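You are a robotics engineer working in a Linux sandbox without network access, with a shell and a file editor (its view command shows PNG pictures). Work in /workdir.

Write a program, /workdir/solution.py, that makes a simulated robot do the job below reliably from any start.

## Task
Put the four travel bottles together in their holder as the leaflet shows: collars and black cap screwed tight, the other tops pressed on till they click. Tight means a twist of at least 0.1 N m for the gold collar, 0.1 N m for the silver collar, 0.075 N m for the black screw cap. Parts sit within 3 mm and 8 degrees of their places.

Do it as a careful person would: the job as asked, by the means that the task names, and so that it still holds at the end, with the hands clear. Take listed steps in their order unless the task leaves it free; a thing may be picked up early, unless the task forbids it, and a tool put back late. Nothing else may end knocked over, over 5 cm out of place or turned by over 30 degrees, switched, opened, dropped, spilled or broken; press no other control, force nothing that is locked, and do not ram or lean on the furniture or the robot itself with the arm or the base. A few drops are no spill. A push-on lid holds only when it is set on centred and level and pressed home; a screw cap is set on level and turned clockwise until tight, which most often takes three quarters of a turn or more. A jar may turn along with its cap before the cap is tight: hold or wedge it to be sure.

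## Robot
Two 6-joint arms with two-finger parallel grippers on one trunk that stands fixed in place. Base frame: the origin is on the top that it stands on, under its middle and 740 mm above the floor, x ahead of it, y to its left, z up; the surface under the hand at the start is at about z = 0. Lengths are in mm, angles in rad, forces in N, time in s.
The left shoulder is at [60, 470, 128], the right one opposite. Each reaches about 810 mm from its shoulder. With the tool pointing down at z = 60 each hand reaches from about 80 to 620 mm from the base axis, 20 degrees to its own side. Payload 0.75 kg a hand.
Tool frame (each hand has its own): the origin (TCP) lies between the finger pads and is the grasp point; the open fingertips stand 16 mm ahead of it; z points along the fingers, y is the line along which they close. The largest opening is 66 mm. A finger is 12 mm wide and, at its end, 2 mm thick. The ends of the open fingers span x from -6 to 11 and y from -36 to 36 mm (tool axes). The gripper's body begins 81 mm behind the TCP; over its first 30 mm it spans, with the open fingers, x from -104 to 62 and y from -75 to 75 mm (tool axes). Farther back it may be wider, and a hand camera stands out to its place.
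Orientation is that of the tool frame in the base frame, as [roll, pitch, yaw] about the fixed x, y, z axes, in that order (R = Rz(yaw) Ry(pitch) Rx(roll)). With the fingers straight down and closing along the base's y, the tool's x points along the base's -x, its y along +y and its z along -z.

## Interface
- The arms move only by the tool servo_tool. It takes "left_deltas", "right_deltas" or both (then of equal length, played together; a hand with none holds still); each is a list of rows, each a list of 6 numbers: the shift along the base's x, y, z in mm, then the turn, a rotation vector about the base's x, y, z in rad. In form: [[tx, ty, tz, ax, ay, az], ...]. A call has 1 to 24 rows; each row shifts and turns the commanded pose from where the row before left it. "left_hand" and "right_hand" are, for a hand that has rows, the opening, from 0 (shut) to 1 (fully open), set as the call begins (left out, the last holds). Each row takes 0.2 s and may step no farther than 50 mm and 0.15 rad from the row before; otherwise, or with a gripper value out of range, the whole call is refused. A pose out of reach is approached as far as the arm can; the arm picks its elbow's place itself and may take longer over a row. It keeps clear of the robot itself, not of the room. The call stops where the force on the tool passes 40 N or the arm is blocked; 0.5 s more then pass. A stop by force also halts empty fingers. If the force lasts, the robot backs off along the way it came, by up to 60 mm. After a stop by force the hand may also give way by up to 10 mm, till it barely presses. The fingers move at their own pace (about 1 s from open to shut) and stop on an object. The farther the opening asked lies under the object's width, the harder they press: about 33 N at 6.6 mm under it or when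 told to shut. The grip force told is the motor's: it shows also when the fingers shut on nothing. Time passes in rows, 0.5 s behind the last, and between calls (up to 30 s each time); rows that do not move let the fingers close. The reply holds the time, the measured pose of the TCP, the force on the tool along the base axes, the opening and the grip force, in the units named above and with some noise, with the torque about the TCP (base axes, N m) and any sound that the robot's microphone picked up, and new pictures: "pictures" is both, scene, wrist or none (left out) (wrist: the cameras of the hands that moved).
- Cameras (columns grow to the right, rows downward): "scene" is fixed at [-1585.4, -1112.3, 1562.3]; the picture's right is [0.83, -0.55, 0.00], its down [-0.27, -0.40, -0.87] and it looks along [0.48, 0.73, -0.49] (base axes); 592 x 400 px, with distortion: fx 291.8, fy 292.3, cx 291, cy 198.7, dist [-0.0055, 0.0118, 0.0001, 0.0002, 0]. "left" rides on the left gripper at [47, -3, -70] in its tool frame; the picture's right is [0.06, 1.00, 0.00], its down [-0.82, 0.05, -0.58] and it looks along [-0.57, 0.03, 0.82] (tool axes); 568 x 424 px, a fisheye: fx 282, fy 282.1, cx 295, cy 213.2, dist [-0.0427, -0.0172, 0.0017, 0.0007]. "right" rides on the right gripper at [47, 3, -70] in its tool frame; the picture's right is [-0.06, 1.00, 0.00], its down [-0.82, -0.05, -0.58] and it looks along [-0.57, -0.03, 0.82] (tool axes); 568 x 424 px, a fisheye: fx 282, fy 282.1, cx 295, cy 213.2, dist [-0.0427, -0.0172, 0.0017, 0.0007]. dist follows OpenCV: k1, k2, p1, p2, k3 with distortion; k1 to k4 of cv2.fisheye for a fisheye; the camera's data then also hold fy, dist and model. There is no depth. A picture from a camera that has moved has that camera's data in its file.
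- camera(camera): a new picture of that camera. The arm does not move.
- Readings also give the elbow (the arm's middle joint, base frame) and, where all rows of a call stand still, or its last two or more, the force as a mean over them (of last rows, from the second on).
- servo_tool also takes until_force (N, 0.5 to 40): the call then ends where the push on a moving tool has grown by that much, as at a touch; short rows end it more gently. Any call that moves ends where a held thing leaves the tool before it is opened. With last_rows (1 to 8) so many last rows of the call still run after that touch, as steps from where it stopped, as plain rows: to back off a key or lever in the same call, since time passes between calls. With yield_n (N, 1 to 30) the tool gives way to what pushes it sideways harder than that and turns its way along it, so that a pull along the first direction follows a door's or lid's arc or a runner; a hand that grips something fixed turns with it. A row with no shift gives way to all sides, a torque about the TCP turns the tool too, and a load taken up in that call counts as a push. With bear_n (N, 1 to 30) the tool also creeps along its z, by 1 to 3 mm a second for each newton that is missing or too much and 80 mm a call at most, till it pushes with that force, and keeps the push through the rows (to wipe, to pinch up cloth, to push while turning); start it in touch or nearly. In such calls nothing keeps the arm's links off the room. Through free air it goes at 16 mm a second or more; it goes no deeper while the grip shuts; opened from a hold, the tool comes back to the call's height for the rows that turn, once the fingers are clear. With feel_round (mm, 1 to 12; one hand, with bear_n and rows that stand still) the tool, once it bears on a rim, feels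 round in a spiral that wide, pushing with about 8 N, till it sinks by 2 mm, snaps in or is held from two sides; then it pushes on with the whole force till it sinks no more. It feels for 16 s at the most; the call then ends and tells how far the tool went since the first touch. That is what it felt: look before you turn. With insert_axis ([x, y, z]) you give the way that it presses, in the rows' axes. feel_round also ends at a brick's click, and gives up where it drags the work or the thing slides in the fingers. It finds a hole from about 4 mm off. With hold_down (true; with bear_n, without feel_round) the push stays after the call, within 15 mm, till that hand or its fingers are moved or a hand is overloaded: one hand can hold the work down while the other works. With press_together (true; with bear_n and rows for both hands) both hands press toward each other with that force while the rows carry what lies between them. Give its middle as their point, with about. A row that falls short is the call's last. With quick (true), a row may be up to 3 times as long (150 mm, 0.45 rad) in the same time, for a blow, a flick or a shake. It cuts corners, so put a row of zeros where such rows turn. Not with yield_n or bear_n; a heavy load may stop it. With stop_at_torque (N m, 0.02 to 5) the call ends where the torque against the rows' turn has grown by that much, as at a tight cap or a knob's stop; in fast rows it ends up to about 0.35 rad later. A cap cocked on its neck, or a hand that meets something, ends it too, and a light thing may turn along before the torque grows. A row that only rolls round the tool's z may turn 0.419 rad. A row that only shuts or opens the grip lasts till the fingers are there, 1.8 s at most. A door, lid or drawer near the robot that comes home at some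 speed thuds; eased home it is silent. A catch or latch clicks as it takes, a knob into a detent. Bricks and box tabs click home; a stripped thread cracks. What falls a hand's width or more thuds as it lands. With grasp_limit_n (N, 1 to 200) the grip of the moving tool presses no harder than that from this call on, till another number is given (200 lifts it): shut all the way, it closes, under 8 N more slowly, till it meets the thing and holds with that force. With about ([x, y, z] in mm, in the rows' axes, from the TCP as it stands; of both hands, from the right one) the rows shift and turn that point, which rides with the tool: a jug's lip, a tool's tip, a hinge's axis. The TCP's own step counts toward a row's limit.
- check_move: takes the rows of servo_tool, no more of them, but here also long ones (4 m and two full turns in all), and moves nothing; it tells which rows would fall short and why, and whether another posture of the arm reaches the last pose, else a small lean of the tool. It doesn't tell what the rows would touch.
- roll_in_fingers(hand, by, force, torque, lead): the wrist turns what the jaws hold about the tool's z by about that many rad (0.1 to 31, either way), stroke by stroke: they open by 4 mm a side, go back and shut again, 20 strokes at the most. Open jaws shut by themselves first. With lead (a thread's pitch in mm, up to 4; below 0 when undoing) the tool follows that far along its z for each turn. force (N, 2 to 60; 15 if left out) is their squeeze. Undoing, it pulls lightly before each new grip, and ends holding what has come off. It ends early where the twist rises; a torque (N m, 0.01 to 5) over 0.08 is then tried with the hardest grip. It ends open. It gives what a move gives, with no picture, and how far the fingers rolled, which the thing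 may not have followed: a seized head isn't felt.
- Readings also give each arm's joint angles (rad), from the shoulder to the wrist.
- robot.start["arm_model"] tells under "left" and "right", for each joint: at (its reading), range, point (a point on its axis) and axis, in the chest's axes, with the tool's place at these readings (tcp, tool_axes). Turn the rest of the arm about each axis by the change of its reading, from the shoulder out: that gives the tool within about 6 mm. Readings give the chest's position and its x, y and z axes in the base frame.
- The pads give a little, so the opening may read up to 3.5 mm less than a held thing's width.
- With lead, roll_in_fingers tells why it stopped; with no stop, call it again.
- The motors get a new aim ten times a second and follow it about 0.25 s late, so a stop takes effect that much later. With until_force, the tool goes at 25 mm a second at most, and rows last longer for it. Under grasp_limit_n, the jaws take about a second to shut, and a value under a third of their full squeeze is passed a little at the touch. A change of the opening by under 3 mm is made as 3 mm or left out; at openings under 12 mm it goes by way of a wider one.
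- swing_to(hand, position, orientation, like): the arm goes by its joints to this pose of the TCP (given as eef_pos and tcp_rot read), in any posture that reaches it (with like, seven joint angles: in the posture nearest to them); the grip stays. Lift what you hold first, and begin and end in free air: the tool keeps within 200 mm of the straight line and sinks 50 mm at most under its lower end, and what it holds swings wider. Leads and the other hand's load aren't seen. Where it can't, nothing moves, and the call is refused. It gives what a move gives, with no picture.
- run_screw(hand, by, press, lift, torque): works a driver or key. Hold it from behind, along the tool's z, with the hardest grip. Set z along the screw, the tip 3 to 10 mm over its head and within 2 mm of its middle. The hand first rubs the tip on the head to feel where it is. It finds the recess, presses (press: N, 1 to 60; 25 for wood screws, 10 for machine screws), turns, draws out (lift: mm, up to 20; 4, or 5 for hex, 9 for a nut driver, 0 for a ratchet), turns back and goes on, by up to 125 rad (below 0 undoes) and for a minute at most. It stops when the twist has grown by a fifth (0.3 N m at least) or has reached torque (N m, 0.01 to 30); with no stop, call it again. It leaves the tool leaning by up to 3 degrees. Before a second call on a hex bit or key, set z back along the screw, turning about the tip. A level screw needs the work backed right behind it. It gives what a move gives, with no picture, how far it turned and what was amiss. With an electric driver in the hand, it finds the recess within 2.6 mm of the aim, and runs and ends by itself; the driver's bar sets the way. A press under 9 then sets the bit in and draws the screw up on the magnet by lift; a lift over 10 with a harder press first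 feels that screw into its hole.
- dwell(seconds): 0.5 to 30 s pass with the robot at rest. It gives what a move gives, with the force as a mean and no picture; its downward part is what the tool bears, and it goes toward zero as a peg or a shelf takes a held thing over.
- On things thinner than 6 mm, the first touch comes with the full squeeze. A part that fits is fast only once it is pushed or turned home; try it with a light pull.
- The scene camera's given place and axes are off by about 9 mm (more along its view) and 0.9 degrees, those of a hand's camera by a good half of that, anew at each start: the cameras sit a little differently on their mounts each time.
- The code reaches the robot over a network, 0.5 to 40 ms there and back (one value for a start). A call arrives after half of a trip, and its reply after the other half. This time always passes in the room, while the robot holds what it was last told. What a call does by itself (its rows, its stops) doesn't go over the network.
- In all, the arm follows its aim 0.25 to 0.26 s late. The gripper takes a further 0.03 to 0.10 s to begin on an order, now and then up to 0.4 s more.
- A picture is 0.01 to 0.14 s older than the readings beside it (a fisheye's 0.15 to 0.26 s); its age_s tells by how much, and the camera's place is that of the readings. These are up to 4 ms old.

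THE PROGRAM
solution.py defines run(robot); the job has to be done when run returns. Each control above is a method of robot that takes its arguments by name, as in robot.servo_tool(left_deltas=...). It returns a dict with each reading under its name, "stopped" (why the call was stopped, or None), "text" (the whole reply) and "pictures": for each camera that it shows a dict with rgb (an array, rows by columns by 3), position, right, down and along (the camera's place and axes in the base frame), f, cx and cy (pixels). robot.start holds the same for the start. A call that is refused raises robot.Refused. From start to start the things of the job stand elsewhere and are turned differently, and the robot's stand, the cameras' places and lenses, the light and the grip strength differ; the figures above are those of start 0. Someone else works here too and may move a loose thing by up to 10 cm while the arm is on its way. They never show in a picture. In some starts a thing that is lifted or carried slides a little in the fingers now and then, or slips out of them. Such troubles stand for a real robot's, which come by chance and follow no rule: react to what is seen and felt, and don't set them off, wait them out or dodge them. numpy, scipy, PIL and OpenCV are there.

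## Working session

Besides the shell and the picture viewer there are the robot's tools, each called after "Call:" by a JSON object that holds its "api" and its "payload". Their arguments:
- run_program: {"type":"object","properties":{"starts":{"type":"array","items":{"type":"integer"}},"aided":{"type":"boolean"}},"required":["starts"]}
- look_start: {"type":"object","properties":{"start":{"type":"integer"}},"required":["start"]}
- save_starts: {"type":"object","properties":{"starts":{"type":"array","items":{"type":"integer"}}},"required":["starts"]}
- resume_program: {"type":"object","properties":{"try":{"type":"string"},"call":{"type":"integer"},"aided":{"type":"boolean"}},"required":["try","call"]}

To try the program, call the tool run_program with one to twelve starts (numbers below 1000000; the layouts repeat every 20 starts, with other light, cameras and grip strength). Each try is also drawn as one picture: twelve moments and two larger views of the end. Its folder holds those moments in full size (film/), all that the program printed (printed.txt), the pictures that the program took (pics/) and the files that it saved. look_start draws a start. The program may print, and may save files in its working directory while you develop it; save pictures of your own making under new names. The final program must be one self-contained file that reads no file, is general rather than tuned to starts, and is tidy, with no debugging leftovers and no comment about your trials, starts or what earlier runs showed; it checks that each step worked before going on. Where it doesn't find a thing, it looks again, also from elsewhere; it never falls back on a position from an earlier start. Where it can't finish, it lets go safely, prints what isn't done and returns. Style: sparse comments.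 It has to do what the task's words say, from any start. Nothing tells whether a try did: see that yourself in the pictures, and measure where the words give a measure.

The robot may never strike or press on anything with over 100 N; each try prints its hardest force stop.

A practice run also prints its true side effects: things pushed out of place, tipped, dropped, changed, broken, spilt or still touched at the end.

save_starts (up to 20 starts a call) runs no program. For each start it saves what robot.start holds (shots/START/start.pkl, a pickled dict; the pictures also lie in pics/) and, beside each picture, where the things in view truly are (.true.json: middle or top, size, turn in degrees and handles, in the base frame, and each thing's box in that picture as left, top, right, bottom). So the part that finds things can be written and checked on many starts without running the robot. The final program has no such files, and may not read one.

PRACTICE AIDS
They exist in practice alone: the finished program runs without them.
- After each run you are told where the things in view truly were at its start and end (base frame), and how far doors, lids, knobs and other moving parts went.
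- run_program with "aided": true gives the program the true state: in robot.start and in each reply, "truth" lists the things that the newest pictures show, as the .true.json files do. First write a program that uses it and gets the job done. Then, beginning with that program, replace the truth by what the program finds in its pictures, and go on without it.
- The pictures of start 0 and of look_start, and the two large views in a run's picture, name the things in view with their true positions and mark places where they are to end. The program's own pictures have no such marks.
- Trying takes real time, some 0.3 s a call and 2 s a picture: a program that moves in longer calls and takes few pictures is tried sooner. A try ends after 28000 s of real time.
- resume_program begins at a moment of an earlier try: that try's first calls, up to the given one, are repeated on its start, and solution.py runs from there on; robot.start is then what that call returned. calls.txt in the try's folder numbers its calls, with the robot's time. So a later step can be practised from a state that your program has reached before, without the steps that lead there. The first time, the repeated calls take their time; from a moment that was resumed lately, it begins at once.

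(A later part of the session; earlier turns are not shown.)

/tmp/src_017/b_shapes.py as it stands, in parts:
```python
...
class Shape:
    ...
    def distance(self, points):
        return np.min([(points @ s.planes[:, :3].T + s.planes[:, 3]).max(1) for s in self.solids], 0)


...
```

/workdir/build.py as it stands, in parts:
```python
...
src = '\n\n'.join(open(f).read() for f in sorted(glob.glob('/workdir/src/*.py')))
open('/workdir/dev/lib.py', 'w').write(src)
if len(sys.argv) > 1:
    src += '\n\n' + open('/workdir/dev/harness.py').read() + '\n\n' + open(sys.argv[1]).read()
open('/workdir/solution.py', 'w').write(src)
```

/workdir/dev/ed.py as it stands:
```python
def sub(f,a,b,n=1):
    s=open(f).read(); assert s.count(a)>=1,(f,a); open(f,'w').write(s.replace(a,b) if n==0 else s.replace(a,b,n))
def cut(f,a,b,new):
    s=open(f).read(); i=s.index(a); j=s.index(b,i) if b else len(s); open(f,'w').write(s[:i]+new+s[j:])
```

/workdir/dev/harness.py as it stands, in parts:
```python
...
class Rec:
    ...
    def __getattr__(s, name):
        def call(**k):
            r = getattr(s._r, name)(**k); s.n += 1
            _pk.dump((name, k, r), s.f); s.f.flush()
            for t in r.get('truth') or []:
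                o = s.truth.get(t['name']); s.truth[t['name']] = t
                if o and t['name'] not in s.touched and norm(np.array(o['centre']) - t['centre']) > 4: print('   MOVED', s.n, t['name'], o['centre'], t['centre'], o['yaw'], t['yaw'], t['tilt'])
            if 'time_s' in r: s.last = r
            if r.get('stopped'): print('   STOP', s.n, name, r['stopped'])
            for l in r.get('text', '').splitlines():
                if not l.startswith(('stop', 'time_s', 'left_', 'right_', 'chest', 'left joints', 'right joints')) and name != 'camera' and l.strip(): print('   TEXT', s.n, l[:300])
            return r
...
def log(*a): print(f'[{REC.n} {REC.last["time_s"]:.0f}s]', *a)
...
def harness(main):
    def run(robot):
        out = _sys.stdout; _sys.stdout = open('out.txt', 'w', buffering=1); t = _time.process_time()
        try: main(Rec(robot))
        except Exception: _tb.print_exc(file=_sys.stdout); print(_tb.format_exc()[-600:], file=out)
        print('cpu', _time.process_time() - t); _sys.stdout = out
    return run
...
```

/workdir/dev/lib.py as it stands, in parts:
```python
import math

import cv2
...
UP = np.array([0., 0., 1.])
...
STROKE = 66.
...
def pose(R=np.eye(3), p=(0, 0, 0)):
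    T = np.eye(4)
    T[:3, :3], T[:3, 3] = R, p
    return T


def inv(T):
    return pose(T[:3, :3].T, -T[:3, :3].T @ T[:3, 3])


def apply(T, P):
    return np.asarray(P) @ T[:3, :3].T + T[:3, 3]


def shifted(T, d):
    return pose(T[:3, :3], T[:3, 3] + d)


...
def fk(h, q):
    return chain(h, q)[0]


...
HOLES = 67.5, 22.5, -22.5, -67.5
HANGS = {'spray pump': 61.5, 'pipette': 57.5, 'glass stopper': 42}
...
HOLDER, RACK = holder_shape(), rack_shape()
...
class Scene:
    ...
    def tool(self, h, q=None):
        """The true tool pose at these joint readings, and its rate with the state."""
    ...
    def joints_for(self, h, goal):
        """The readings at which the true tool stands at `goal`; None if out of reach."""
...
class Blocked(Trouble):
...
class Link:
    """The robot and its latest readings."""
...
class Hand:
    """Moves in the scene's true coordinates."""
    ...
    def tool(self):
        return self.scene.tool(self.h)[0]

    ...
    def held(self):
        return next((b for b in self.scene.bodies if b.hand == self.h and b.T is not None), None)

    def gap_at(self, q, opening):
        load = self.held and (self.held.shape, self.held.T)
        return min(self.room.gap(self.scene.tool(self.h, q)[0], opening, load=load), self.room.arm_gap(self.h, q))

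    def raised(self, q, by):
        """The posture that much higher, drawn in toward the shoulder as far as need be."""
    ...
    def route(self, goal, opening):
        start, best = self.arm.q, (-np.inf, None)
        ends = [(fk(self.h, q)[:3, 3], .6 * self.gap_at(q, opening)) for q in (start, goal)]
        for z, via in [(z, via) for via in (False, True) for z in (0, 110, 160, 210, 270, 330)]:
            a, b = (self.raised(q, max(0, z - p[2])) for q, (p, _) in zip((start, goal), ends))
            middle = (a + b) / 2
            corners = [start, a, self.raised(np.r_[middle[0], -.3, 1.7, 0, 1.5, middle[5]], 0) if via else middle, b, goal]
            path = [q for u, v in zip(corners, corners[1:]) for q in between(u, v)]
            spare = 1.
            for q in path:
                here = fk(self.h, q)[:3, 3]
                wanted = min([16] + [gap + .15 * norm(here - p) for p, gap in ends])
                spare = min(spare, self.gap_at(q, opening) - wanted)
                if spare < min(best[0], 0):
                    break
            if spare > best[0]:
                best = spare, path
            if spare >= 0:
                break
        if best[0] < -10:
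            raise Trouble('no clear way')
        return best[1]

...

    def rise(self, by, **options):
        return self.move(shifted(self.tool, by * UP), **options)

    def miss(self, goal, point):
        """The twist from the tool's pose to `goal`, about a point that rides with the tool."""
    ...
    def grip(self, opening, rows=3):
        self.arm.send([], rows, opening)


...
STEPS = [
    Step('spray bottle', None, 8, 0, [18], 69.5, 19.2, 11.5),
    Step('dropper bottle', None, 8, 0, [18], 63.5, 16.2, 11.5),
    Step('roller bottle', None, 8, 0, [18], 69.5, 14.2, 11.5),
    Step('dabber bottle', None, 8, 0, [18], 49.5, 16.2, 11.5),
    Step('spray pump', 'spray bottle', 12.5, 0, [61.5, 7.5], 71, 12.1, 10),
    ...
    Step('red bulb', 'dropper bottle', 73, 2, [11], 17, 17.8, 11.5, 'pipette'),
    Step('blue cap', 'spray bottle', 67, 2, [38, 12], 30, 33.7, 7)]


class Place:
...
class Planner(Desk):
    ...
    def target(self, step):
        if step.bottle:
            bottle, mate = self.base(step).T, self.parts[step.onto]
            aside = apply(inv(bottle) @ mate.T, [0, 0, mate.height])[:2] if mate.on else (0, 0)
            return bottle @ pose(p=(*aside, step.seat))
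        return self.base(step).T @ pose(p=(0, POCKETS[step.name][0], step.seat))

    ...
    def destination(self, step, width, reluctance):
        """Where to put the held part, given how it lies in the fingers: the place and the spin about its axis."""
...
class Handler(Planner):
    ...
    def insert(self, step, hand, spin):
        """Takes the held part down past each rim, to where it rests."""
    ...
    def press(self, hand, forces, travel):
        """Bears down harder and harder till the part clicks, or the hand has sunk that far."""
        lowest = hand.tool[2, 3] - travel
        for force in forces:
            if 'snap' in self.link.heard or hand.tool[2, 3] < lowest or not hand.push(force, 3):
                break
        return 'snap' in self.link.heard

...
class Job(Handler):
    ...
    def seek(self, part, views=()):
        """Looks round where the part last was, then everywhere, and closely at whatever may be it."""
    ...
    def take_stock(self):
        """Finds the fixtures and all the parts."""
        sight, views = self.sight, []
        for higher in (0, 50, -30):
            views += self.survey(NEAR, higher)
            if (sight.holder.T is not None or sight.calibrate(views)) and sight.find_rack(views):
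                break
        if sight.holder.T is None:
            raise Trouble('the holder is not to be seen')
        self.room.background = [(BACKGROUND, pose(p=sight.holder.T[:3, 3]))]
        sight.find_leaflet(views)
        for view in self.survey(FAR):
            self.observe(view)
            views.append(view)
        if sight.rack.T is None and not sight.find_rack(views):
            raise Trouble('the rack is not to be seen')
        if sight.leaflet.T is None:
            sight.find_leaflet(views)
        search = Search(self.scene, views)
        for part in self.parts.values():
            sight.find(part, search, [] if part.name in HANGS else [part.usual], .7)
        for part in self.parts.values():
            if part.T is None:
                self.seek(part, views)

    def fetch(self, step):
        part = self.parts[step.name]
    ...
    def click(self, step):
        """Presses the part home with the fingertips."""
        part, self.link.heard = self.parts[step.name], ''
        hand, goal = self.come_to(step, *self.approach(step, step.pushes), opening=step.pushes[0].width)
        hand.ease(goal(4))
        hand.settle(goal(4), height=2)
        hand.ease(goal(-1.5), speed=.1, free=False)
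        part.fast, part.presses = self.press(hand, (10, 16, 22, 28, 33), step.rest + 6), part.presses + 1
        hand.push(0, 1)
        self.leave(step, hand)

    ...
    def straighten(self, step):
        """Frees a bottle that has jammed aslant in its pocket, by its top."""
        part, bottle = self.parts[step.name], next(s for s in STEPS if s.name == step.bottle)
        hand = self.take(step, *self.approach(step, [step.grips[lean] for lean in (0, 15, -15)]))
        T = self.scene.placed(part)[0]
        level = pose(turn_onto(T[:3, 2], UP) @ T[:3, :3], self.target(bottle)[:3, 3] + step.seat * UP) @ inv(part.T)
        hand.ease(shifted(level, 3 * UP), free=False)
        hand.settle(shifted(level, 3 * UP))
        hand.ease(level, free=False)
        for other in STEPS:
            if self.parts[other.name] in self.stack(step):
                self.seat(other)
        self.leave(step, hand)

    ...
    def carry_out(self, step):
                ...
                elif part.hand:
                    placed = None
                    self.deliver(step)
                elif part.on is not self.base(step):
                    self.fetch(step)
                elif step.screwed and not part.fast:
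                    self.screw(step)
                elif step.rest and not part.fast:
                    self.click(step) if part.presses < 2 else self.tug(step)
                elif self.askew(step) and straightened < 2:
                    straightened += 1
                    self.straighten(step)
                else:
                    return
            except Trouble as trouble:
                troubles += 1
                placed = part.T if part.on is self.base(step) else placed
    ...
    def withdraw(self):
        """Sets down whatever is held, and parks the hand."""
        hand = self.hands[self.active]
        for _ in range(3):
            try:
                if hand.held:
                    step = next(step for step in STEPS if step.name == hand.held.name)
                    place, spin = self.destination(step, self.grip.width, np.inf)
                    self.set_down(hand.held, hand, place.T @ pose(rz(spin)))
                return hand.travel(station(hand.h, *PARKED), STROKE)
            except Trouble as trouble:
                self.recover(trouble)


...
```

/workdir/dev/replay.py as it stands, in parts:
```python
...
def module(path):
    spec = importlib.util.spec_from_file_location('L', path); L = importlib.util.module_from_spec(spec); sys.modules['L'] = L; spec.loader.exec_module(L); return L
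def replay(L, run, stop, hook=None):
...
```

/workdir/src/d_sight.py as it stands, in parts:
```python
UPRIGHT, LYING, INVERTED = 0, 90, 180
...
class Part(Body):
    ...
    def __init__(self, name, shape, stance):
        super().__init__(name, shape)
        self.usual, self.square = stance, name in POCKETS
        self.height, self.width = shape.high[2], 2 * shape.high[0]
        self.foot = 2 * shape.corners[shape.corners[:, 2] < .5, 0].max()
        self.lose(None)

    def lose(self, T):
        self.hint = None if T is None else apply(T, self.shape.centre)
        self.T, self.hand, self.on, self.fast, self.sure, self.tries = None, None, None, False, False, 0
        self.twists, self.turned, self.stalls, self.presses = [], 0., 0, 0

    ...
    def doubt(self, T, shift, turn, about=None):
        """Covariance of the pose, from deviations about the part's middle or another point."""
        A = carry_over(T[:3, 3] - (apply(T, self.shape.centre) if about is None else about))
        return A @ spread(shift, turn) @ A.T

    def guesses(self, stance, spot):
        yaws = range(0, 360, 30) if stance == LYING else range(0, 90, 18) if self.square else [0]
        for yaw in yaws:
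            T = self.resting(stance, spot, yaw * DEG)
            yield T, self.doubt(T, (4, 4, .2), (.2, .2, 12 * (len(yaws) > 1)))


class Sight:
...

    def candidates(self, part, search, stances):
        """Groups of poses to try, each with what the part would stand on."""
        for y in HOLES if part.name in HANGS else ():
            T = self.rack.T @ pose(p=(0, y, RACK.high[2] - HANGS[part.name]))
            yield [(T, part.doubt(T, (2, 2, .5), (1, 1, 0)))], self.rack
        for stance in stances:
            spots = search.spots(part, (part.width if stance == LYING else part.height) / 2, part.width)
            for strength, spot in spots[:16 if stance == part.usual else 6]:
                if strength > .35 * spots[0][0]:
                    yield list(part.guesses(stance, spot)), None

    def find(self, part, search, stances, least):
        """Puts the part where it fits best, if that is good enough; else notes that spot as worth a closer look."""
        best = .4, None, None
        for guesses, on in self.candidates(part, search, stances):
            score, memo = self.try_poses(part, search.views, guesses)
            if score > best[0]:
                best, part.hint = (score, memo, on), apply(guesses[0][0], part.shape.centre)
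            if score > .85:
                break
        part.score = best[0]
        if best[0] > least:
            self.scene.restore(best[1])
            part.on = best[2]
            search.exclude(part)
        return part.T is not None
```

```bash
cd /workdir && cat src/d_scene.py src/d_search.py
```

```text
# ---------------------------------------------------------------- where things and hands truly are

# For each arm: joint zeros, joint flex under load, base pose, camera mount, and what the model leaves out.
ZERO, FLEX, BASE, MOUNT, REST = slice(0, 6), slice(6, 10), slice(10, 16), slice(16, 22), slice(22, 28)
ARM_SIGMA = np.r_[np.array([1.5, 1.2, 1.2, 4, 1.5, 2.5, .4, .8, 1, 1]) * DEG, 3, 3, 2, [.4 * DEG] * 3,
                  5, 5, 5, [.9 * DEG] * 3, .7, .7, .7, [.2 * DEG] * 3]


def spread(shift, turn):
    """Covariance of a pose from its deviations in mm and degrees."""
    return np.diag(np.r_[np.broadcast_to(shift, 3), np.broadcast_to(turn, 3) * DEG] ** 2)


def both(R):
    return np.kron(np.eye(2), R)


class Body:
    """T is the pose on the table, or in the tool's frame while a hand holds it; None while it is lost."""

    def __init__(self, name, shape):
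        self.name, self.shape, self.T, self.hand, self.at = name, shape, None, None, None


class Scene:
    """One Kalman filter over both arms' errors and all bodies' poses."""

    def __init__(self, link, bodies):
        self.link, self.bodies = link, bodies
        self.at = {h: slice(28 * i, 28 * i + 28) for i, h in enumerate(HANDS)}
        for i, body in enumerate(bodies):
            body.at = slice(56 + 6 * i, 62 + 6 * i)
        self.x = np.zeros(56)
        self.P = np.diag(np.r_[ARM_SIGMA, ARM_SIGMA, np.zeros(6 * len(bodies))] ** 2)
        self.seen_from = {h: link.joints(h) for h in HANDS}
        self.mounts, self.grey = {}, {h: np.full(3, 160, np.float32) for h in HANDS}
        self.jaws = {h: Body('jaws', JAWS) for h in HANDS}
        for h in HANDS:
            picture, reply = link.reply['pictures'][h], link.reply
            u, _, vt = np.linalg.svd(np.array([picture['right'], picture['down'], picture['along']]).T)
            tool = pose(Rotation.from_euler('xyz', reply[h + '_tcp_rot']).as_matrix(), reply[h + '_eef_pos'])
            self.mounts[h] = inv(tool) @ pose(u @ vt, picture['position'])
            self.jaws[h].T, self.jaws[h].hand = np.eye(4), h

    def kept(self, h, q):
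        moved = norm(q - self.seen_from[h])
        return math.exp(-(moved + .03 * (moved > 0)) / .4)

    def tool(self, h, q=None):
        """The true tool pose at these joint readings, and its rate with the state."""
        q = self.link.joints(h) if q is None else q
        x, load, kept = self.x[self.at[h]], gravity_load(h, q)[1:5], self.kept(h, q)
        true = q + x[ZERO] + np.r_[0, x[FLEX] * load, 0]
        T, rates = shifted(fk(h, true), -shoulder(h)), jacobian(h, true)
        J = np.zeros((6, len(self.P)))
        J[:, self.at[h]] = np.c_[rates, rates[:, 1:5] * load, carry_over(T[:3, 3]), np.zeros((6, 6)), kept * np.eye(6)]
        return nudged(pose(rot(x[BASE][3:]), shoulder(h) + x[BASE][:3]) @ T, kept * x[REST]), J

    def joints_for(self, h, goal):
        """The readings at which the true tool stands at `goal`; None if out of reach."""
        x = self.x[self.at[h]]
        goal = shifted(inv(pose(rot(x[BASE][3:]), shoulder(h) + x[BASE][:3])) @ goal, shoulder(h))
        q = ik(h, goal)
        for _ in range(2):
            if q is None:
                return None
            true = ik(h, nudged(goal, -self.kept(h, q) * x[REST]))
            q = None if true is None else true - x[ZERO] - np.r_[0, x[FLEX] * gravity_load(h, q)[1:5], 0]
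        return q if slack(q) > 0 else None

    def riding(self, h, q, T, at):
        tool, J = self.tool(h, q)
        J = carry_over(tool[:3, :3] @ T[:3, 3]) @ J
        if at:
            J[:, at] += both(tool[:3, :3])
        return tool @ T, J

    def mount(self, h):
        return nudged(self.mounts[h], self.x[self.at[h]][MOUNT])

    def camera(self, view):
        first = self.at[view.h].start + MOUNT.start
        return self.riding(view.h, view.joints[view.h], self.mount(view.h), slice(first, first + 6))

    def placed(self, body, view=None):
        if body.hand:
            return self.riding(body.hand, view and view.joints[body.hand], body.T, body.at)
        J = np.zeros((6, len(self.P)))
        J[:, body.at] = np.eye(6)
        return body.T, J

    def relative(self, view, body):
        (C, JC), (T, JT) = self.camera(view), self.placed(body, view)
        return inv(C) @ T, both(C[:3, :3].T) @ (JT - carry_over(T[:3, 3] - C[:3, 3]) @ JC)

    def put(self, body, T, noise, J=None, hand=None):
        """Gives the body a new pose whose error is J times the state's error, plus noise."""
        J = np.zeros((6, len(self.P))) if J is None else J
        rows = J @ self.P
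        own = rows @ J.T + noise
        self.P[body.at], self.P[:, body.at] = rows, rows.T
        self.P[body.at, body.at] = own
        body.T, body.hand = T, hand

    def put_on(self, body, parent, T, noise):
        J = carry_over(parent.T[:3, :3] @ T[:3, 3]) @ self.placed(parent)[1]
        self.put(body, parent.T @ T, noise, J)

    def put_in_hand(self, body, h, noise):
        self.arrive(h, self.link.joints(h))
        (tool, JH), (T, JT) = self.tool(h), self.placed(body)
        J = both(tool[:3, :3].T) @ (JT - carry_over(T[:3, 3] - tool[:3, 3]) @ JH)
        self.put(body, inv(tool) @ T, noise, J, h)

    def let_go(self, body, noise):
        self.arrive(body.hand, self.link.joints(body.hand))
        T, J = self.placed(body)
        self.put(body, T, noise, J)

    def know(self, body, H, miss, sigma):
        """Takes in that H times a twist of the body's pose should be `miss`."""
        PH = self.P[:, body.at] @ H.T
        gain = PH @ np.linalg.inv(H @ PH[body.at] + np.diag(np.square(sigma)))
        self.move_by(gain @ miss)
        self.P = self.P - gain @ PH.T

    def arrive(self, h, q):
        kept, first = self.kept(h, q), self.at[h].start + REST.start
        rest = slice(first, first + 6)
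        self.x[rest] *= kept
        self.P[rest] *= kept
        self.P[:, rest] *= kept
        self.P[rest, rest] += np.diag((1 - kept ** 2) * ARM_SIGMA[REST] ** 2)
        self.seen_from[h] = q

    def view(self, h, picture):
        view = View(picture, h, {k: self.link.joints(k) for k in HANDS}, {k: self.link.opening(k) for k in HANDS})
        view.balance(self.camera(view)[0], self.grey[h])
        self.grey[h] = view.grey
        return view

    def hands_in(self, view):
        for h in HANDS:
            tool = self.tool(h, view.joints[h])[0]
            for side, shape in FINGERS.items():
                yield shape, tool @ pose(p=(0, side * view.openings[h] / 2, 0))
            if h != view.h:
                yield WRIST_PARTS, tool

    def others(self, view, body=None):
        """Everything else that can be in the way of the view, in the camera's frame."""
        into = inv(self.camera(view)[0])
        shapes = [(b.shape, self.placed(b, view)[0]) for b in self.bodies if b is not body and b.T is not None]
        return [(shape, into @ T) for shape, T in shapes + list(self.hands_in(view))]

    def fit(self, view, image, body, noise=0.):
        self.arrive(view.h, view.joints[view.h])
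        T, H = self.relative(view, body)
        into = both(T[:3, :3] @ body.T[:3, :3].T)
        S = H @ self.P @ H.T + into @ (noise + np.zeros((6, 6))) @ into.T
        others = [] if body.shape is JAWS else self.others(view, body)
        return Fit(view.lens, image, body.shape, T, S, others, body.hand == view.h)

    def move_by(self, step):
        self.x = self.x + step[:56]
        for body in self.bodies:
            if body.T is not None and step[body.at].any():
                body.T = nudged(body.T, step[body.at])

    def mismatch(self, view, body, fit):
        """Chi-square of a fit against the scene as it stands."""
        T, H = self.relative(view, body)
        A, pull = fit.information, fit.pull - fit.information @ twist_to(fit.T, T)
        return pull @ np.linalg.solve(A + A @ H @ self.P @ H.T @ A + np.linalg.inv(spread(3, 10)), pull)

    def absorb(self, view, body, fit):
        self.arrive(view.h, view.joints[view.h])
        total = np.zeros(len(self.P))
        for _ in range(4):
            T, H = self.relative(view, body)
            PH = self.P @ H.T
            gain = PH @ np.linalg.inv(np.eye(6) + fit.information @ H @ PH)
            step = gain @ (fit.pull - fit.information @ (twist_to(fit.T, T) - H @ total)) - total
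            total += step
            self.move_by(step)
            if norm((H @ step)[3:]) < .01:
                break
        self.P = self.P - gain @ fit.information @ PH.T
        self.P = (self.P + self.P.T) / 2

    def memo(self):
        return self.x.copy(), self.P.copy(), dict(self.seen_from), [(b.T, b.hand) for b in self.bodies]

    def restore(self, memo):
        self.x, self.P, self.seen_from = memo[0].copy(), memo[1].copy(), dict(memo[2])
        for body, (T, hand) in zip(self.bodies, memo[3]):
            body.T, body.hand = T, hand
# ---------------------------------------------------------------- finding things

CELL = 3.
GRID = np.dstack(np.meshgrid(np.arange(-45, 720, CELL), np.arange(-600, 600, CELL), indexing='ij')).astype(np.float32)


def main_look(shape):
    return LOOK_NAMES[int(np.median(shape.edges[:, 14]))]


class Search:
    """Lays the views over one another on a level plane, leaving out what known things cover."""

    def __init__(self, scene, views):
        self.scene, self.views = scene, views
        self.cameras = [scene.camera(view)[0] for view in views]
        self.rays = {view.h: view.lens.rays(3) for view in views}
        self.free = []
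        for view, camera in zip(views, self.cameras):
            self.free.append(np.ones(self.rays[view.h].shape[:2], np.uint8))
            for shape, T in scene.others(view) + [(shape, inv(camera) @ T) for shape, T in STANDING]:
                self.cover(len(self.free) - 1, shape, T)

    def cover(self, i, shape, T):
        rays = self.rays[self.views[i].h]
        self.free[i] &= np.isinf(crossings(shape, T, rays.reshape(-1, 3), 3.)).reshape(rays.shape[:2])

    def exclude(self, body):
        for i, camera in enumerate(self.cameras):
            self.cover(i, body.shape, inv(camera) @ body.T)

    def layers(self, z):
        for view, camera, free in zip(self.views, self.cameras, self.free):
            into = inv(camera).astype(np.float32)
            P = GRID @ into[:3, :2].T + (into[:3, 2] * np.float32(z) + into[:3, 3])
            uv = view.lens.project(P)
            weight = view.lens.shows(uv) * sample(free, uv / 3, cv2.INTER_NEAREST) * (norm(P) / 300) ** -3
            yield to_hsv(sample(view.rgb, uv) / view.grey), weight

    def evidence(self, z, look, rule=None):
        """How much each cell looks like `look`, and how well it is seen."""
        total, seen = 0, 0
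        for hsv, weight in self.layers(z):
            like = likeness(hsv, LOOKS[look])
            if rule:
                like = like * rule(hsv[..., 2], like * weight)
            total, seen = total + like * weight, seen + weight
        return total / (seen + .02), seen / (seen + .05)

    def fixture(self, body, scales=(1.,)):
        """The best match of the body's plan view: score, pose, scale."""
        z, look, rectangles = PLANS[body.name]
        like, seen = self.evidence(z, look, brightest if look == 'wood' else lambda v, _: ramp(v, 1.05, 1.2))
        field, best = ((2 * like - 1) * seen).astype(np.float32), (-np.inf,)
        x, y = np.meshgrid(np.arange(-70, 71, CELL), np.arange(-240, 241, CELL), indexing='ij')
        for yaw in np.arange(-10, 11, 2) * DEG:
            for scale in scales:
                u, v = (x * math.cos(yaw) + y * math.sin(yaw)) / scale, (y * math.cos(yaw) - x * math.sin(yaw)) / scale
                plan = np.zeros(x.shape, np.float32)
                for cx, cy, hx, hy, weight in rectangles:
                    plan[(abs(u - cx) < hx) & (abs(v - cy) < hy)] = weight
                score = cv2.filter2D(field, -1, plan / abs(plan).sum(), borderType=cv2.BORDER_CONSTANT)
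                if score.max() > best[0]:
                    spot = GRID[np.unravel_index(score.argmax(), score.shape)]
                    best = score.max(), pose(rz(yaw), [*spot, 0]), scale
        return best

    def spots(self, part, z, size):
        """Places that look like the part, the likeliest first."""
        look = main_look(part.shape)
        rules = {'white': lambda v, _: ramp(against_ground(v), 1.03, 1.12),
                 'silver': lambda v, _: ramp(abs(against_ground(v) - 1), .1, .25)}
        like = self.evidence(z, look, rules.get(look))[0].astype(np.float32)
        near, far = (cv2.GaussianBlur(like, (0, 0), k * size / CELL) for k in (.3, 1.))
        score = near - far
        peaks = np.argwhere((score == cv2.dilate(score, np.ones((7, 7)))) & (score > .06))
        return sorted(((score[i, j], GRID[i, j]) for i, j in peaks), key=lambda p: -p[0])


def brightest(v, weight):
    strong = weight > .1 * weight.max()
    return ramp(v / np.percentile(v[strong], 80), .65, .8) if strong.any() else 0


def against_ground(v):
    return v * 128 / np.maximum(cv2.medianBlur(np.clip(v * 128, 0, 255).astype(np.uint8), 19), 1)
```

```bash
cd /workdir && grep -l "left the tool" runs/*/out.txt; for f in $(grep -l "left the tool" runs/*/out.txt); do echo == $f; grep -v perfume $f | grep -B4 -A5 "STOP.*left the tool" | cut -c1-220; done; grep -l thud runs/*/out.txt
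```

```text
runs/014_start0/out.txt
runs/014_start14/out.txt
== runs/014_start0/out.txt
[217 397s]   turn 8.91 z -3.1 lead 13 F[-3 -8  5] M[ 0.16 -0.09  0.14] op 25.9 13N (290 10 z73 yaw48 tilt0) (290 10 z8 yaw178 tilt0) 
[218 399s]   turn 9.60 z -4.0 lead 8 F[-4 -9  2] M[ 0.15 -0.03  0.3 ] op 25.6 16N (290 10 z73 yaw14 tilt0) (290 10 z8 yaw178 tilt0) 
[219 401s]   turn 10.30 z -3.6 lead 8 F[ 3  1 15] M[-0.3   0.19  0.32] op 23.0 16N (290 13 z73 yaw15 tilt3) (290 11 z8 yaw179 tilt3) 
[220 403s]   turn 10.98 z -1.7 lead 14 F[-2  0 15] M[0.01 0.01 0.23] op 14.4 13N (291 16 z72 yaw15 tilt6) (291 13 z8 yaw180 tilt6) 
   STOP 221 servo_tool stopped in row 5 (right hand): the held thing left the tool; the commanded pose is now the measured one
[221 404s]   turn 11.55 z -4.4 lead -0 F[0 1 0] M[ 0.08  0.03 -0.16] op 0.0 26N (293 16 z73 yaw15 tilt6) (291 13 z8 yaw180 tilt6) 
[222 406s]   turn 12.23 z -5.1 lead 12 F[ 1  5 12] M[ 0.1  -0.11  0.12] op 0.0 26N (293 14 z73 yaw14 tilt5) (292 12 z8 yaw179 tilt5) 
[223 408s]   turn 12.92 z -8.3 lead 14 F[ 1  6 10] M[-0.11 -0.05  0.15] op 0.0 26N (292 10 z73 yaw14 tilt2) (291 10 z8 yaw179 tilt2) 
[224 409s]   turn 13.60 z -17.4 lead 18 F[-2 -3  3] M[ 0.14 -0.01  0.11] op 0.0 25N (291 10 z73 yaw14 tilt1) (290 10 z8 yaw179 tilt1) 
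[225 411s]   turn 13.80 z -27.2 lead 14 F[1 4 4] M[-0.13  0.    0.15] op 0.0 26N (295 10 z73 yaw15 tilt4) (292 10 z8 yaw180 tilt4) 
== runs/014_start14/out.txt
[207 407s]   turn 8.98 z -4.7 lead 6 F[ 3 -3  8] M[0.11 0.11 0.12] op 25.8 13N (288 61 z73 yaw173 tilt2) (289 61 z8 yaw-90 tilt2) 
[208 408s]   turn 9.67 z -5.5 lead 12 F[0 0 6] M[ 0.13 -0.07  0.18] op 26.5 15N (289 60 z73 yaw150 tilt1) (289 60 z8 yaw-91 tilt1) 
[209 410s]   turn 10.35 z -3.6 lead 16 F[ 3 -6  8] M[ 0.03 -0.05  0.25] op 24.8 14N (286 62 z73 yaw150 tilt4) (288 61 z8 yaw-90 tilt4) 
[210 412s]   turn 11.05 z -0.2 lead 5 F[  5 -13   6] M[0.27 0.1  0.11] op 7.8 9N (284 66 z73 yaw150 tilt8) (287 63 z8 yaw-90 tilt8) 
   STOP 211 servo_tool stopped in row 2 (left hand): the held thing left the tool; the commanded pose is now the measured one
[211 413s]   turn 11.27 z 0.7 lead 0 F[0 0 0] M[ 0.08  0.07 -0.11] op 0.0 21N (284 66 z73 yaw150 tilt8) (287 63 z8 yaw-90 tilt8) 
[212 415s]   turn 11.95 z -1.4 lead 18 F[ 0 -4  8] M[0.15 0.09 0.09] op 0.0 21N (285 66 z73 yaw151 tilt8) (288 63 z8 yaw-90 tilt8) 
[213 416s]   turn 12.64 z -4.6 lead 12 F[ 2 -5  8] M[0.14 0.04 0.07] op 0.0 20N (290 66 z72 yaw150 tilt6) (290 63 z8 yaw-90 tilt6) 
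[214 418s]   turn 13.33 z -9.9 lead 16 F[0 0 6] M[-0.07  0.02  0.11] op 0.0 21N (291 66 z72 yaw150 tilt6) (291 63 z8 yaw-90 tilt6) 
[215 419s]   turn 13.88 z -14.9 lead 11 F[ 1 -8  8] M[ 0.18 -0.05  0.12] op 0.0 21N (291 66 z72 yaw150 tilt5) (291 62 z8 yaw-90 tilt5) 
--
[313 591s]   turn 11.02 z -12.7 lead 10 F[-1 -2  7] M[-0.13 -0.03  0.14] op 22.9 14N (290 -4 z67 yaw-54 tilt1) (290 -5 z8 yaw87 tilt1) 
[314 592s]   turn 11.71 z -14.0 lead 16 F[-1  2  8] M[0.15 0.01 0.21] op 22.7 14N (290 -5 z67 yaw-54 tilt0) (290 -5 z8 yaw87 tilt0) 
[315 594s]   turn 12.39 z -13.4 lead 12 F[0 1 4] M[-0.24 -0.36  0.14] op 18.7 14N (289 -4 z67 yaw-53 tilt1) (290 -4 z8 yaw88 tilt1) 
[316 595s]   turn 13.08 z -10.1 lead 11 F[-1  0  7] M[-0.04 -0.27  0.14] op 5.2 16N (289 5 z66 yaw-51 tilt10) (289 -1 z8 yaw90 tilt10) 
   STOP 317 servo_tool stopped in row 2 (left hand): the held thing left the tool; the commanded pose is now the measured one
[328 623s]   turn 13.78 z -9.0 lead 5 F[  0 -10  12] M[-0.06  0.04  0.09] op 23.7 15N (305 -1 z69 yaw42 tilt15) (297 -3 z11 yaw90 tilt15) 
[329 625s]   turn 14.48 z -16.5 lead -0 F[-2 -9  7] M[ 0.07 -0.02  0.02] op 0.0 21N (306 0 z69 yaw37 tilt16) (297 -2 z11 yaw90 tilt16) 
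[330 627s]   turn 15.18 z -21.9 lead -1 F[-1 -6 10] M[ 0.29 -0.25  0.13] op 0.0 22N (306 -4 z68 yaw38 tilt16) (297 -4 z11 yaw90 tilt16) 
[331 628s]   turn 15.88 z -26.7 lead -4 F[ 0 -7 12] M[ 0.23 -0.26  0.06] op 0.0 21N (306 -7 z68 yaw58 tilt16) (297 -6 z11 yaw90 tilt16) 
[332 630s]   turn 16.58 z -33.7 lead -0 F[-3  0  9] M[ 0.15 -0.03  0.2 ] op 0.0 21N (306 -9 z69 yaw57 tilt16) (297 -7 z11 yaw90 tilt16) 
runs/015_start17/out.txt
```

```bash
cd /workdir && cp -r src /tmp/src_020 && python - <<'EOF'
import sys; sys.path.insert(0,'dev')
from ed import *
g='src/g_hand.py'
sub(g,"""        for z, via in [(z, via) for via in (False, True) for z in (0, 110, 160, 210, 270, 330)]:
            a, b = (self.raised(q, max(0, z - p[2])) for q, (p, _) in zip((start, goal), ends))
            middle = (a + b) / 2
            corners = [start, a, self.raised(np.r_[middle[0], -.3, 1.7, 0, 1.5, middle[5]], 0) if via else middle, b, goal]
""","""        for detour, z in itertools.product(range(3), (0, 110, 160, 210, 270, 330)):
            a, b = (self.raised(q, max(0, z - p[2])) for q, (p, _) in zip((start, goal), ends))
            middle = (a + b) / 2
            if detour:
                middle[:5] = (middle[0], min(a[0], b[0]) - .3)[detour - 1], -.3, 1.7, 0, 1.5
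            corners = [start, a, middle, b, goal]
""")
sub(g,"""    def rise(self, by, **options):
        return""","""    def rise(self, by, **options):
        while by > 10 and self.scene.joints_for(self.h, shifted(self.tool, by * UP)) is None:
            by -= 5
        return""")
sub('src/a_geo.py','import math\n','import itertools\nimport math\n')
k='src/k_job.py'
sub(k,"""        part.fast, part.presses = self.press(hand, (10, 16, 22, 28, 33), step.rest + 6), part.presses + 1
""","""        part.fast = self.press(hand, (10, 16, 22, 28, 33)[:4 + part.presses], step.rest + 6)
        part.presses += 1
""")
sub(k,"if part.presses < 2 else","if part.presses < 3 else")
EOF
python build.py dev/m_job.py && cat > /tmp/r58.py <<'EOF'
import sys; sys.path.insert(0,'/workdir/dev')
from replay import *
import time
L=module('/tmp/lib_020.py')
calls=[]
r0=L.Hand.route
def route(s,goal,opening):
    try: return r0(s,goal,opening)
    except L.Trouble:
        print('failed', s.arm.q, goal)
        import types
        N=module('/workdir/dev/lib.py')
        t=time.time()
        p=N.Hand.route(s,goal,opening)
        print(len(p), min(s.gap_at(q,opening) for q in p), time.time()-t)
        for q in p[::8]: print(L.fk(s.h,q)[:3,3].round(), round(s.gap_at(q,opening)))
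        raise Done
L.Hand.route=route
replay(L,'020_start58',90)
EOF
python /tmp/r58.py
```

```text
failed [ 1.48 -0.13  2.23  0.23  0.84 -0.8 ] [ 1.36  0.74  0.86 -0.    1.26  0.08]
51 16.359599157946583 0.43453288078308105
[ 56. 146.  99.] 17
[ 86. 146. 183.] 20
[200. 188. 277.] 20
[227. 108. 287.] 20
[225.   7. 255.] 20
[204. -82. 197.] 20
[ 186. -120.  123.] 20
```

```bash
cd /workdir && python - <<'EOF'
import sys; sys.path.insert(0,'dev')
from ed import *
s='src/d_sight.py'
cut(s,"    def candidates(self","    def find(self",'''    def candidates(self, part, search, stances):
        """Groups of poses to try, each with what the part would stand on."""
        for y in HOLES if part.name in HANGS else ():
            T = self.rack.T @ pose(p=(0, y, RACK.high[2] - HANGS[part.name]))
            yield [(T, part.doubt(T, (2, 2, .5), (1, 1, 0)))], self.rack
        if part.home:
            T, base = part.home
            yield [(T, part.doubt(T, (1, 1, 2), (1, 1, 0)))], base
        for level in (0, HOLDER.high[2])[:1 + bool(part.home)]:
            for stance in stances:
                spots = search.spots(part, level + (part.width if stance == LYING else part.height) / 2, part.width)
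                for strength, spot in spots[:16 if stance == part.usual else 6]:
                    over_holder = HOLDER.distance(apply(inv(self.holder.T), [[*spot, 20]]))[0] < 2
                    if strength > .35 * spots[0][0] and over_holder == bool(level):
                        yield [(shifted(T, level * UP), doubt) for T, doubt in part.guesses(stance, spot)], None

''')
sub(s,"        self.lose(None)\n","        self.home = None\n        self.lose(None)\n")
EOF
sed -n 1,105p src/b_shapes.py
```

```text
# ---------------------------------------------------------------- shapes

# Colours relative to the table's grey: hue and its spread (degrees), saturation range, brightness range.
LOOKS = {
    'blue': (227, 22, .25, 2, .12, 9), 'green': (132, 35, .25, 2, .10, 9), 'orange': (22, 7, .54, 2, .25, 9),
    'magenta': (342, 12, .45, 2, .25, 9), 'red': (4, 10, .48, 2, .25, 9), 'gold': (52, 11, .25, 2, .15, 9),
    'pink': (348, 18, .25, 2, .35, 9), 'wood': (35, 10, .25, .72, .30, 9), 'black': (0, 999, -1, .35, -1, .72),
    'white': (0, 999, -1, .22, .62, 9), 'silver': (0, 999, -1, .30, .12, 9)}
LOOK_NAMES = list(LOOKS)
LOOK_TABLE = np.array(list(LOOKS.values()), np.float32)
OUTLINE, CREASE, FOOT, RIM = range(4)


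def edge_points(a, b, n1, n2, kind, look, slop):
    """Rows of: point, tangent, the two face normals, length, kind of edge, look, and how far off it may lie."""
    length = norm(b - a)
    n = max(1, round(length / 1.5))
    rest = np.r_[(b - a) / length, n1, n2, length / n, kind, LOOK_NAMES.index(look), slop]
    return np.c_[a + np.outer((np.arange(n) + .5) / n, b - a), np.tile(rest, (n, 1))]


class Solid:
    """A convex piece. Without a look it only hides and obstructs."""

    def __init__(self, points, look=None, slop=.1):
        points = np.array(points, float)
        hull = ConvexHull(points)
        self.planes = np.unique(hull.equations.round(4), axis=0)
        self.corners = points[hull.vertices]
        self.centre = (points.min(0) + points.max(0)) / 2
        self.radius = norm(points - self.centre).max()
        self.edges = []
        normals = hull.equations[:, :3]
        for i, k in np.argwhere(hull.neighbors > np.arange(len(normals))[:, None]) if look else ():
            n1, n2 = sorted((normals[i], normals[hull.neighbors[i, k]]), key=lambda n: -n[2])
            if n1 @ n2 < .9999:
                a, b = points[np.delete(hull.simplices[i], k)]
                kind = OUTLINE if look != 'wood' else CREASE if n1[2] > .9 else FOOT
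                self.edges.append(edge_points(a, b, n1, n2, kind, look, slop + .3 * (kind == FOOT)))


class Shape:
    def __init__(self, *solids, rims=()):
        self.solids = solids
        self.edges = np.vstack([np.zeros((0, 16))] + [e for s in solids for e in s.edges] + list(rims))
        self.corners = np.vstack([s.corners for s in solids])
        self.low, self.high = self.corners.min(0), self.corners.max(0)
        self.centre = (self.low + self.high) / 2
        self.radius = norm(self.corners - self.centre).max()

    def distance(self, points):
        return np.min([(points @ s.planes[:, :3].T + s.planes[:, 3]).max(1) for s in self.solids], 0)


def ring(z, half, corner=None, n=24):
    corner = half if corner is None else corner
    angle = (np.arange(n) + .5) * 2 * math.pi / n
    around = np.c_[np.cos(angle), np.sin(angle)]
    return np.c_[np.sign(around) * (half - corner) + around * corner * 1.004, np.full(n, z)]


def turned(look, *rings, n=24, slop=.2):
    return Solid(np.vstack([ring(*r, n=n) for r in rings]), look, slop)


def box(x, y, z, look=None):
    return Solid([(a, b, c) for a in x for b in y for c in z], look)


def opening(points, normal, look, slop=.3):
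    points = np.array(points, float)
    return np.vstack([edge_points(a, b, normal, points.mean(0) - (a + b) / 2, RIM, look, slop)
                      for a, b in zip(points, np.roll(points, 1, 0))])


def square(y, half, z):
    return [(-half, y - half, z), (half, y - half, z), (half, y + half, z), (-half, y + half, z)]


def bottle(look, half, corner, shoulder_z, neck_z, top, neck, height):
    return Shape(turned(look, (0, half - .8, corner - .5), (1, half, corner), (shoulder_z, half, corner),
                        (neck_z, top, corner)),
                 turned(look, (neck_z, neck), (height - 1, neck), (height, neck - .7)))


def finger(side):
    frame = [(-1, 0, 16), (8.8, 0, 16), (-1, 1.5, 16), (8.8, 1.8, 16), (-26, 6.8, -52), (-26, 27, -52), (-21, 24, -36),
             (26, 6.8, -51), (26, 27, -51), (19, 24, -35), (-23, 7.4, -58), (24, 7.4, -58), (-23, 27, -58), (24, 27, -58)]
    return Shape(Solid(np.array(frame) * [1, side, 1]), box((-18.5, 18.5), (7.4 * side, 27.5 * side), (-82, -55)))


# Finger edges that the hand's own camera sees against the background: both ends, and the way out of the finger.
JAW_EDGES = np.array([
    [-1.1, -.06, 15.6, -24.06, 6.34, -47.37, -1, 0, 0], [0, -.07, 15.92, 7.5, -.02, 16.02, 0, -1, 1],
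    [8.85, 1.97, 15.6, 17.01, 20.2, -25.61, 1, 1, 0], [-18.08, 7.61, -56.62, -18.69, 7.87, -61.58, -1, 0, 0],
    [6.02, 7.43, -55.71, 14.02, 7.49, -55.7, 0, 0, 1], [10.74, 4.55, -42.96, 15.1, 7.09, -48.26, -1, 0, -1]])


def open_jaws(edges):
    rims = []
    for side in (1, -1):
        for a, b, outward in edges.reshape(-1, 3, 3) * [1, side, 1]:
            apart = np.array([0, side * STROKE / 2, 0])
            rims.append(edge_points(a + apart, b + apart, np.array([1, -side, -1]), outward, RIM, 'black', 0))
    return Shape(box((-1, 1), (-1, 1), (-91, -89)), rims=rims)
```

```bash
cd /workdir && python - <<'EOF'
import sys; sys.path.insert(0,'dev')
from ed import *
s='src/d_sight.py'
sub(s,"""                    over_holder = HOLDER.distance(apply(inv(self.holder.T), [[*spot, 20]]))[0] < 2
                    if strength > .35 * spots[0][0] and over_holder == bool(level):
""","""                    borne = not level or HOLDER.distance(apply(inv(self.holder.T), [[*spot, 20]]))[0] < 2
                    if strength > .35 * spots[0][0] and borne:
""")
k='src/k_job.py'
sub(k,"""                if part.T is None:
                    if not self.seek(part):
""","""                if part.T is None:
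                    part.home = shifted(self.target(step), step.rest * UP), self.base(step)
                    if not self.seek(part):
""")
sub(k,"next(s for s in STEPS if s.name == step.bottle)","STEP_OF[step.bottle]")
sub(k,"""                    step = next(step for step in STEPS if step.name == hand.held.name)
                    place, spin = self.destination(step, self.grip.width, np.inf)
""","""                    place, spin = self.destination(STEP_OF[hand.held.name], self.grip.width, np.inf)
""")
sub('src/i_plan.py',"""33.7, 7)]
""","""33.7, 7)]
STEP_OF = {step.name: step for step in STEPS}
""")
EOF
cat > dev/m_fault.py <<'EOF'
import os as _os, random as _rnd
START = int(_os.getcwd().split('start')[-1]) if 'start' in _os.getcwd() else -1
_names = [s.name for s in STEPS]
_r = _rnd.Random(START)
DROPS = {_names[(START * 3 + k * 5) % 14]: _r.uniform(.1, 1) for k in range(3)}
DEAF = {_names[6 + START % 2], _names[11 + START % 3]} if START % 2 else set()
_travel = Hand.travel
def travel(s, goal, opening=None, look=False):
    p = s.held
    if p and p.name in DROPS:
        f = DROPS.pop(p.name); path = s.route(goal, s.opening)
        s.arm.run(path[:max(1, int(f * len(path)))], .75)
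        log('INJECT drop', p.name, '%.2f' % f, s.tool[:3, 3].round())
        s.grip(min(STROKE, s.opening + 12), 4); s.grip(0, 6)
        raise Blocked('stopped on the way')
    return _travel(s, goal, opening, look)
Hand.travel = travel
CUR = [None]
_call = Link.call
def call(s, *a, **k):
    r = _call(s, *a, **k)
    if CUR[0] in DEAF and 'snap' in s.heard: s.heard = ''; log('INJECT deaf', CUR[0])
    return r
Link.call = call
_co2 = Job.carry_out
FAILED = set()
def co2(d, st):
    CUR[0] = st.name
    if st.bottle in FAILED: return
    try: return _co2(d, st)
    except Trouble:
        FAILED.add(st.bottle or st.name); log('INJECT go on'); d.withdraw()
Job.carry_out = co2
run = harness(run)
EOF
python - <<'EOF'
import sys; sys.path.insert(0,'/workdir/dev')
from ed import *
sub('/workdir/dev/harness.py',"""            for t in r.get('truth') or []:
                o =""","""            for t in r.get('truth') or []:
                if t['name'] == 'perfume box': continue
                o =""")
EOF
python build.py dev/m_fault.py && python -c "
import ast;ast.parse(open('/workdir/solution.py').read())" && cp dev/lib.py /tmp/lib_021.py; python - <<'EOF'
n=['spray b','dropper b','roller b','dabber b','pump','pipette','ball','stopper','gold','silver','black','head','bulb','blue']
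for S in range(60,70): print(S,[n[(S*3+k*5)%14] for k in range(3)], [n[6+S%2],n[11+S%3]] if S%2 else '')
EOF
```

```text
60 ['bulb', 'dabber b', 'gold'] 
61 ['dropper b', 'ball', 'head'] ['stopper', 'bulb']
62 ['pump', 'silver', 'spray b'] 
63 ['stopper', 'bulb', 'dabber b'] ['stopper', 'head']
64 ['black', 'dropper b', 'ball'] 
65 ['blue', 'pump', 'silver'] ['stopper', 'blue']
66 ['roller b', 'stopper', 'bulb'] 
67 ['pipette', 'black', 'dropper b'] ['stopper', 'bulb']
68 ['gold', 'blue', 'pump'] 
69 ['head', 'roller b', 'stopper'] ['stopper', 'head']
```

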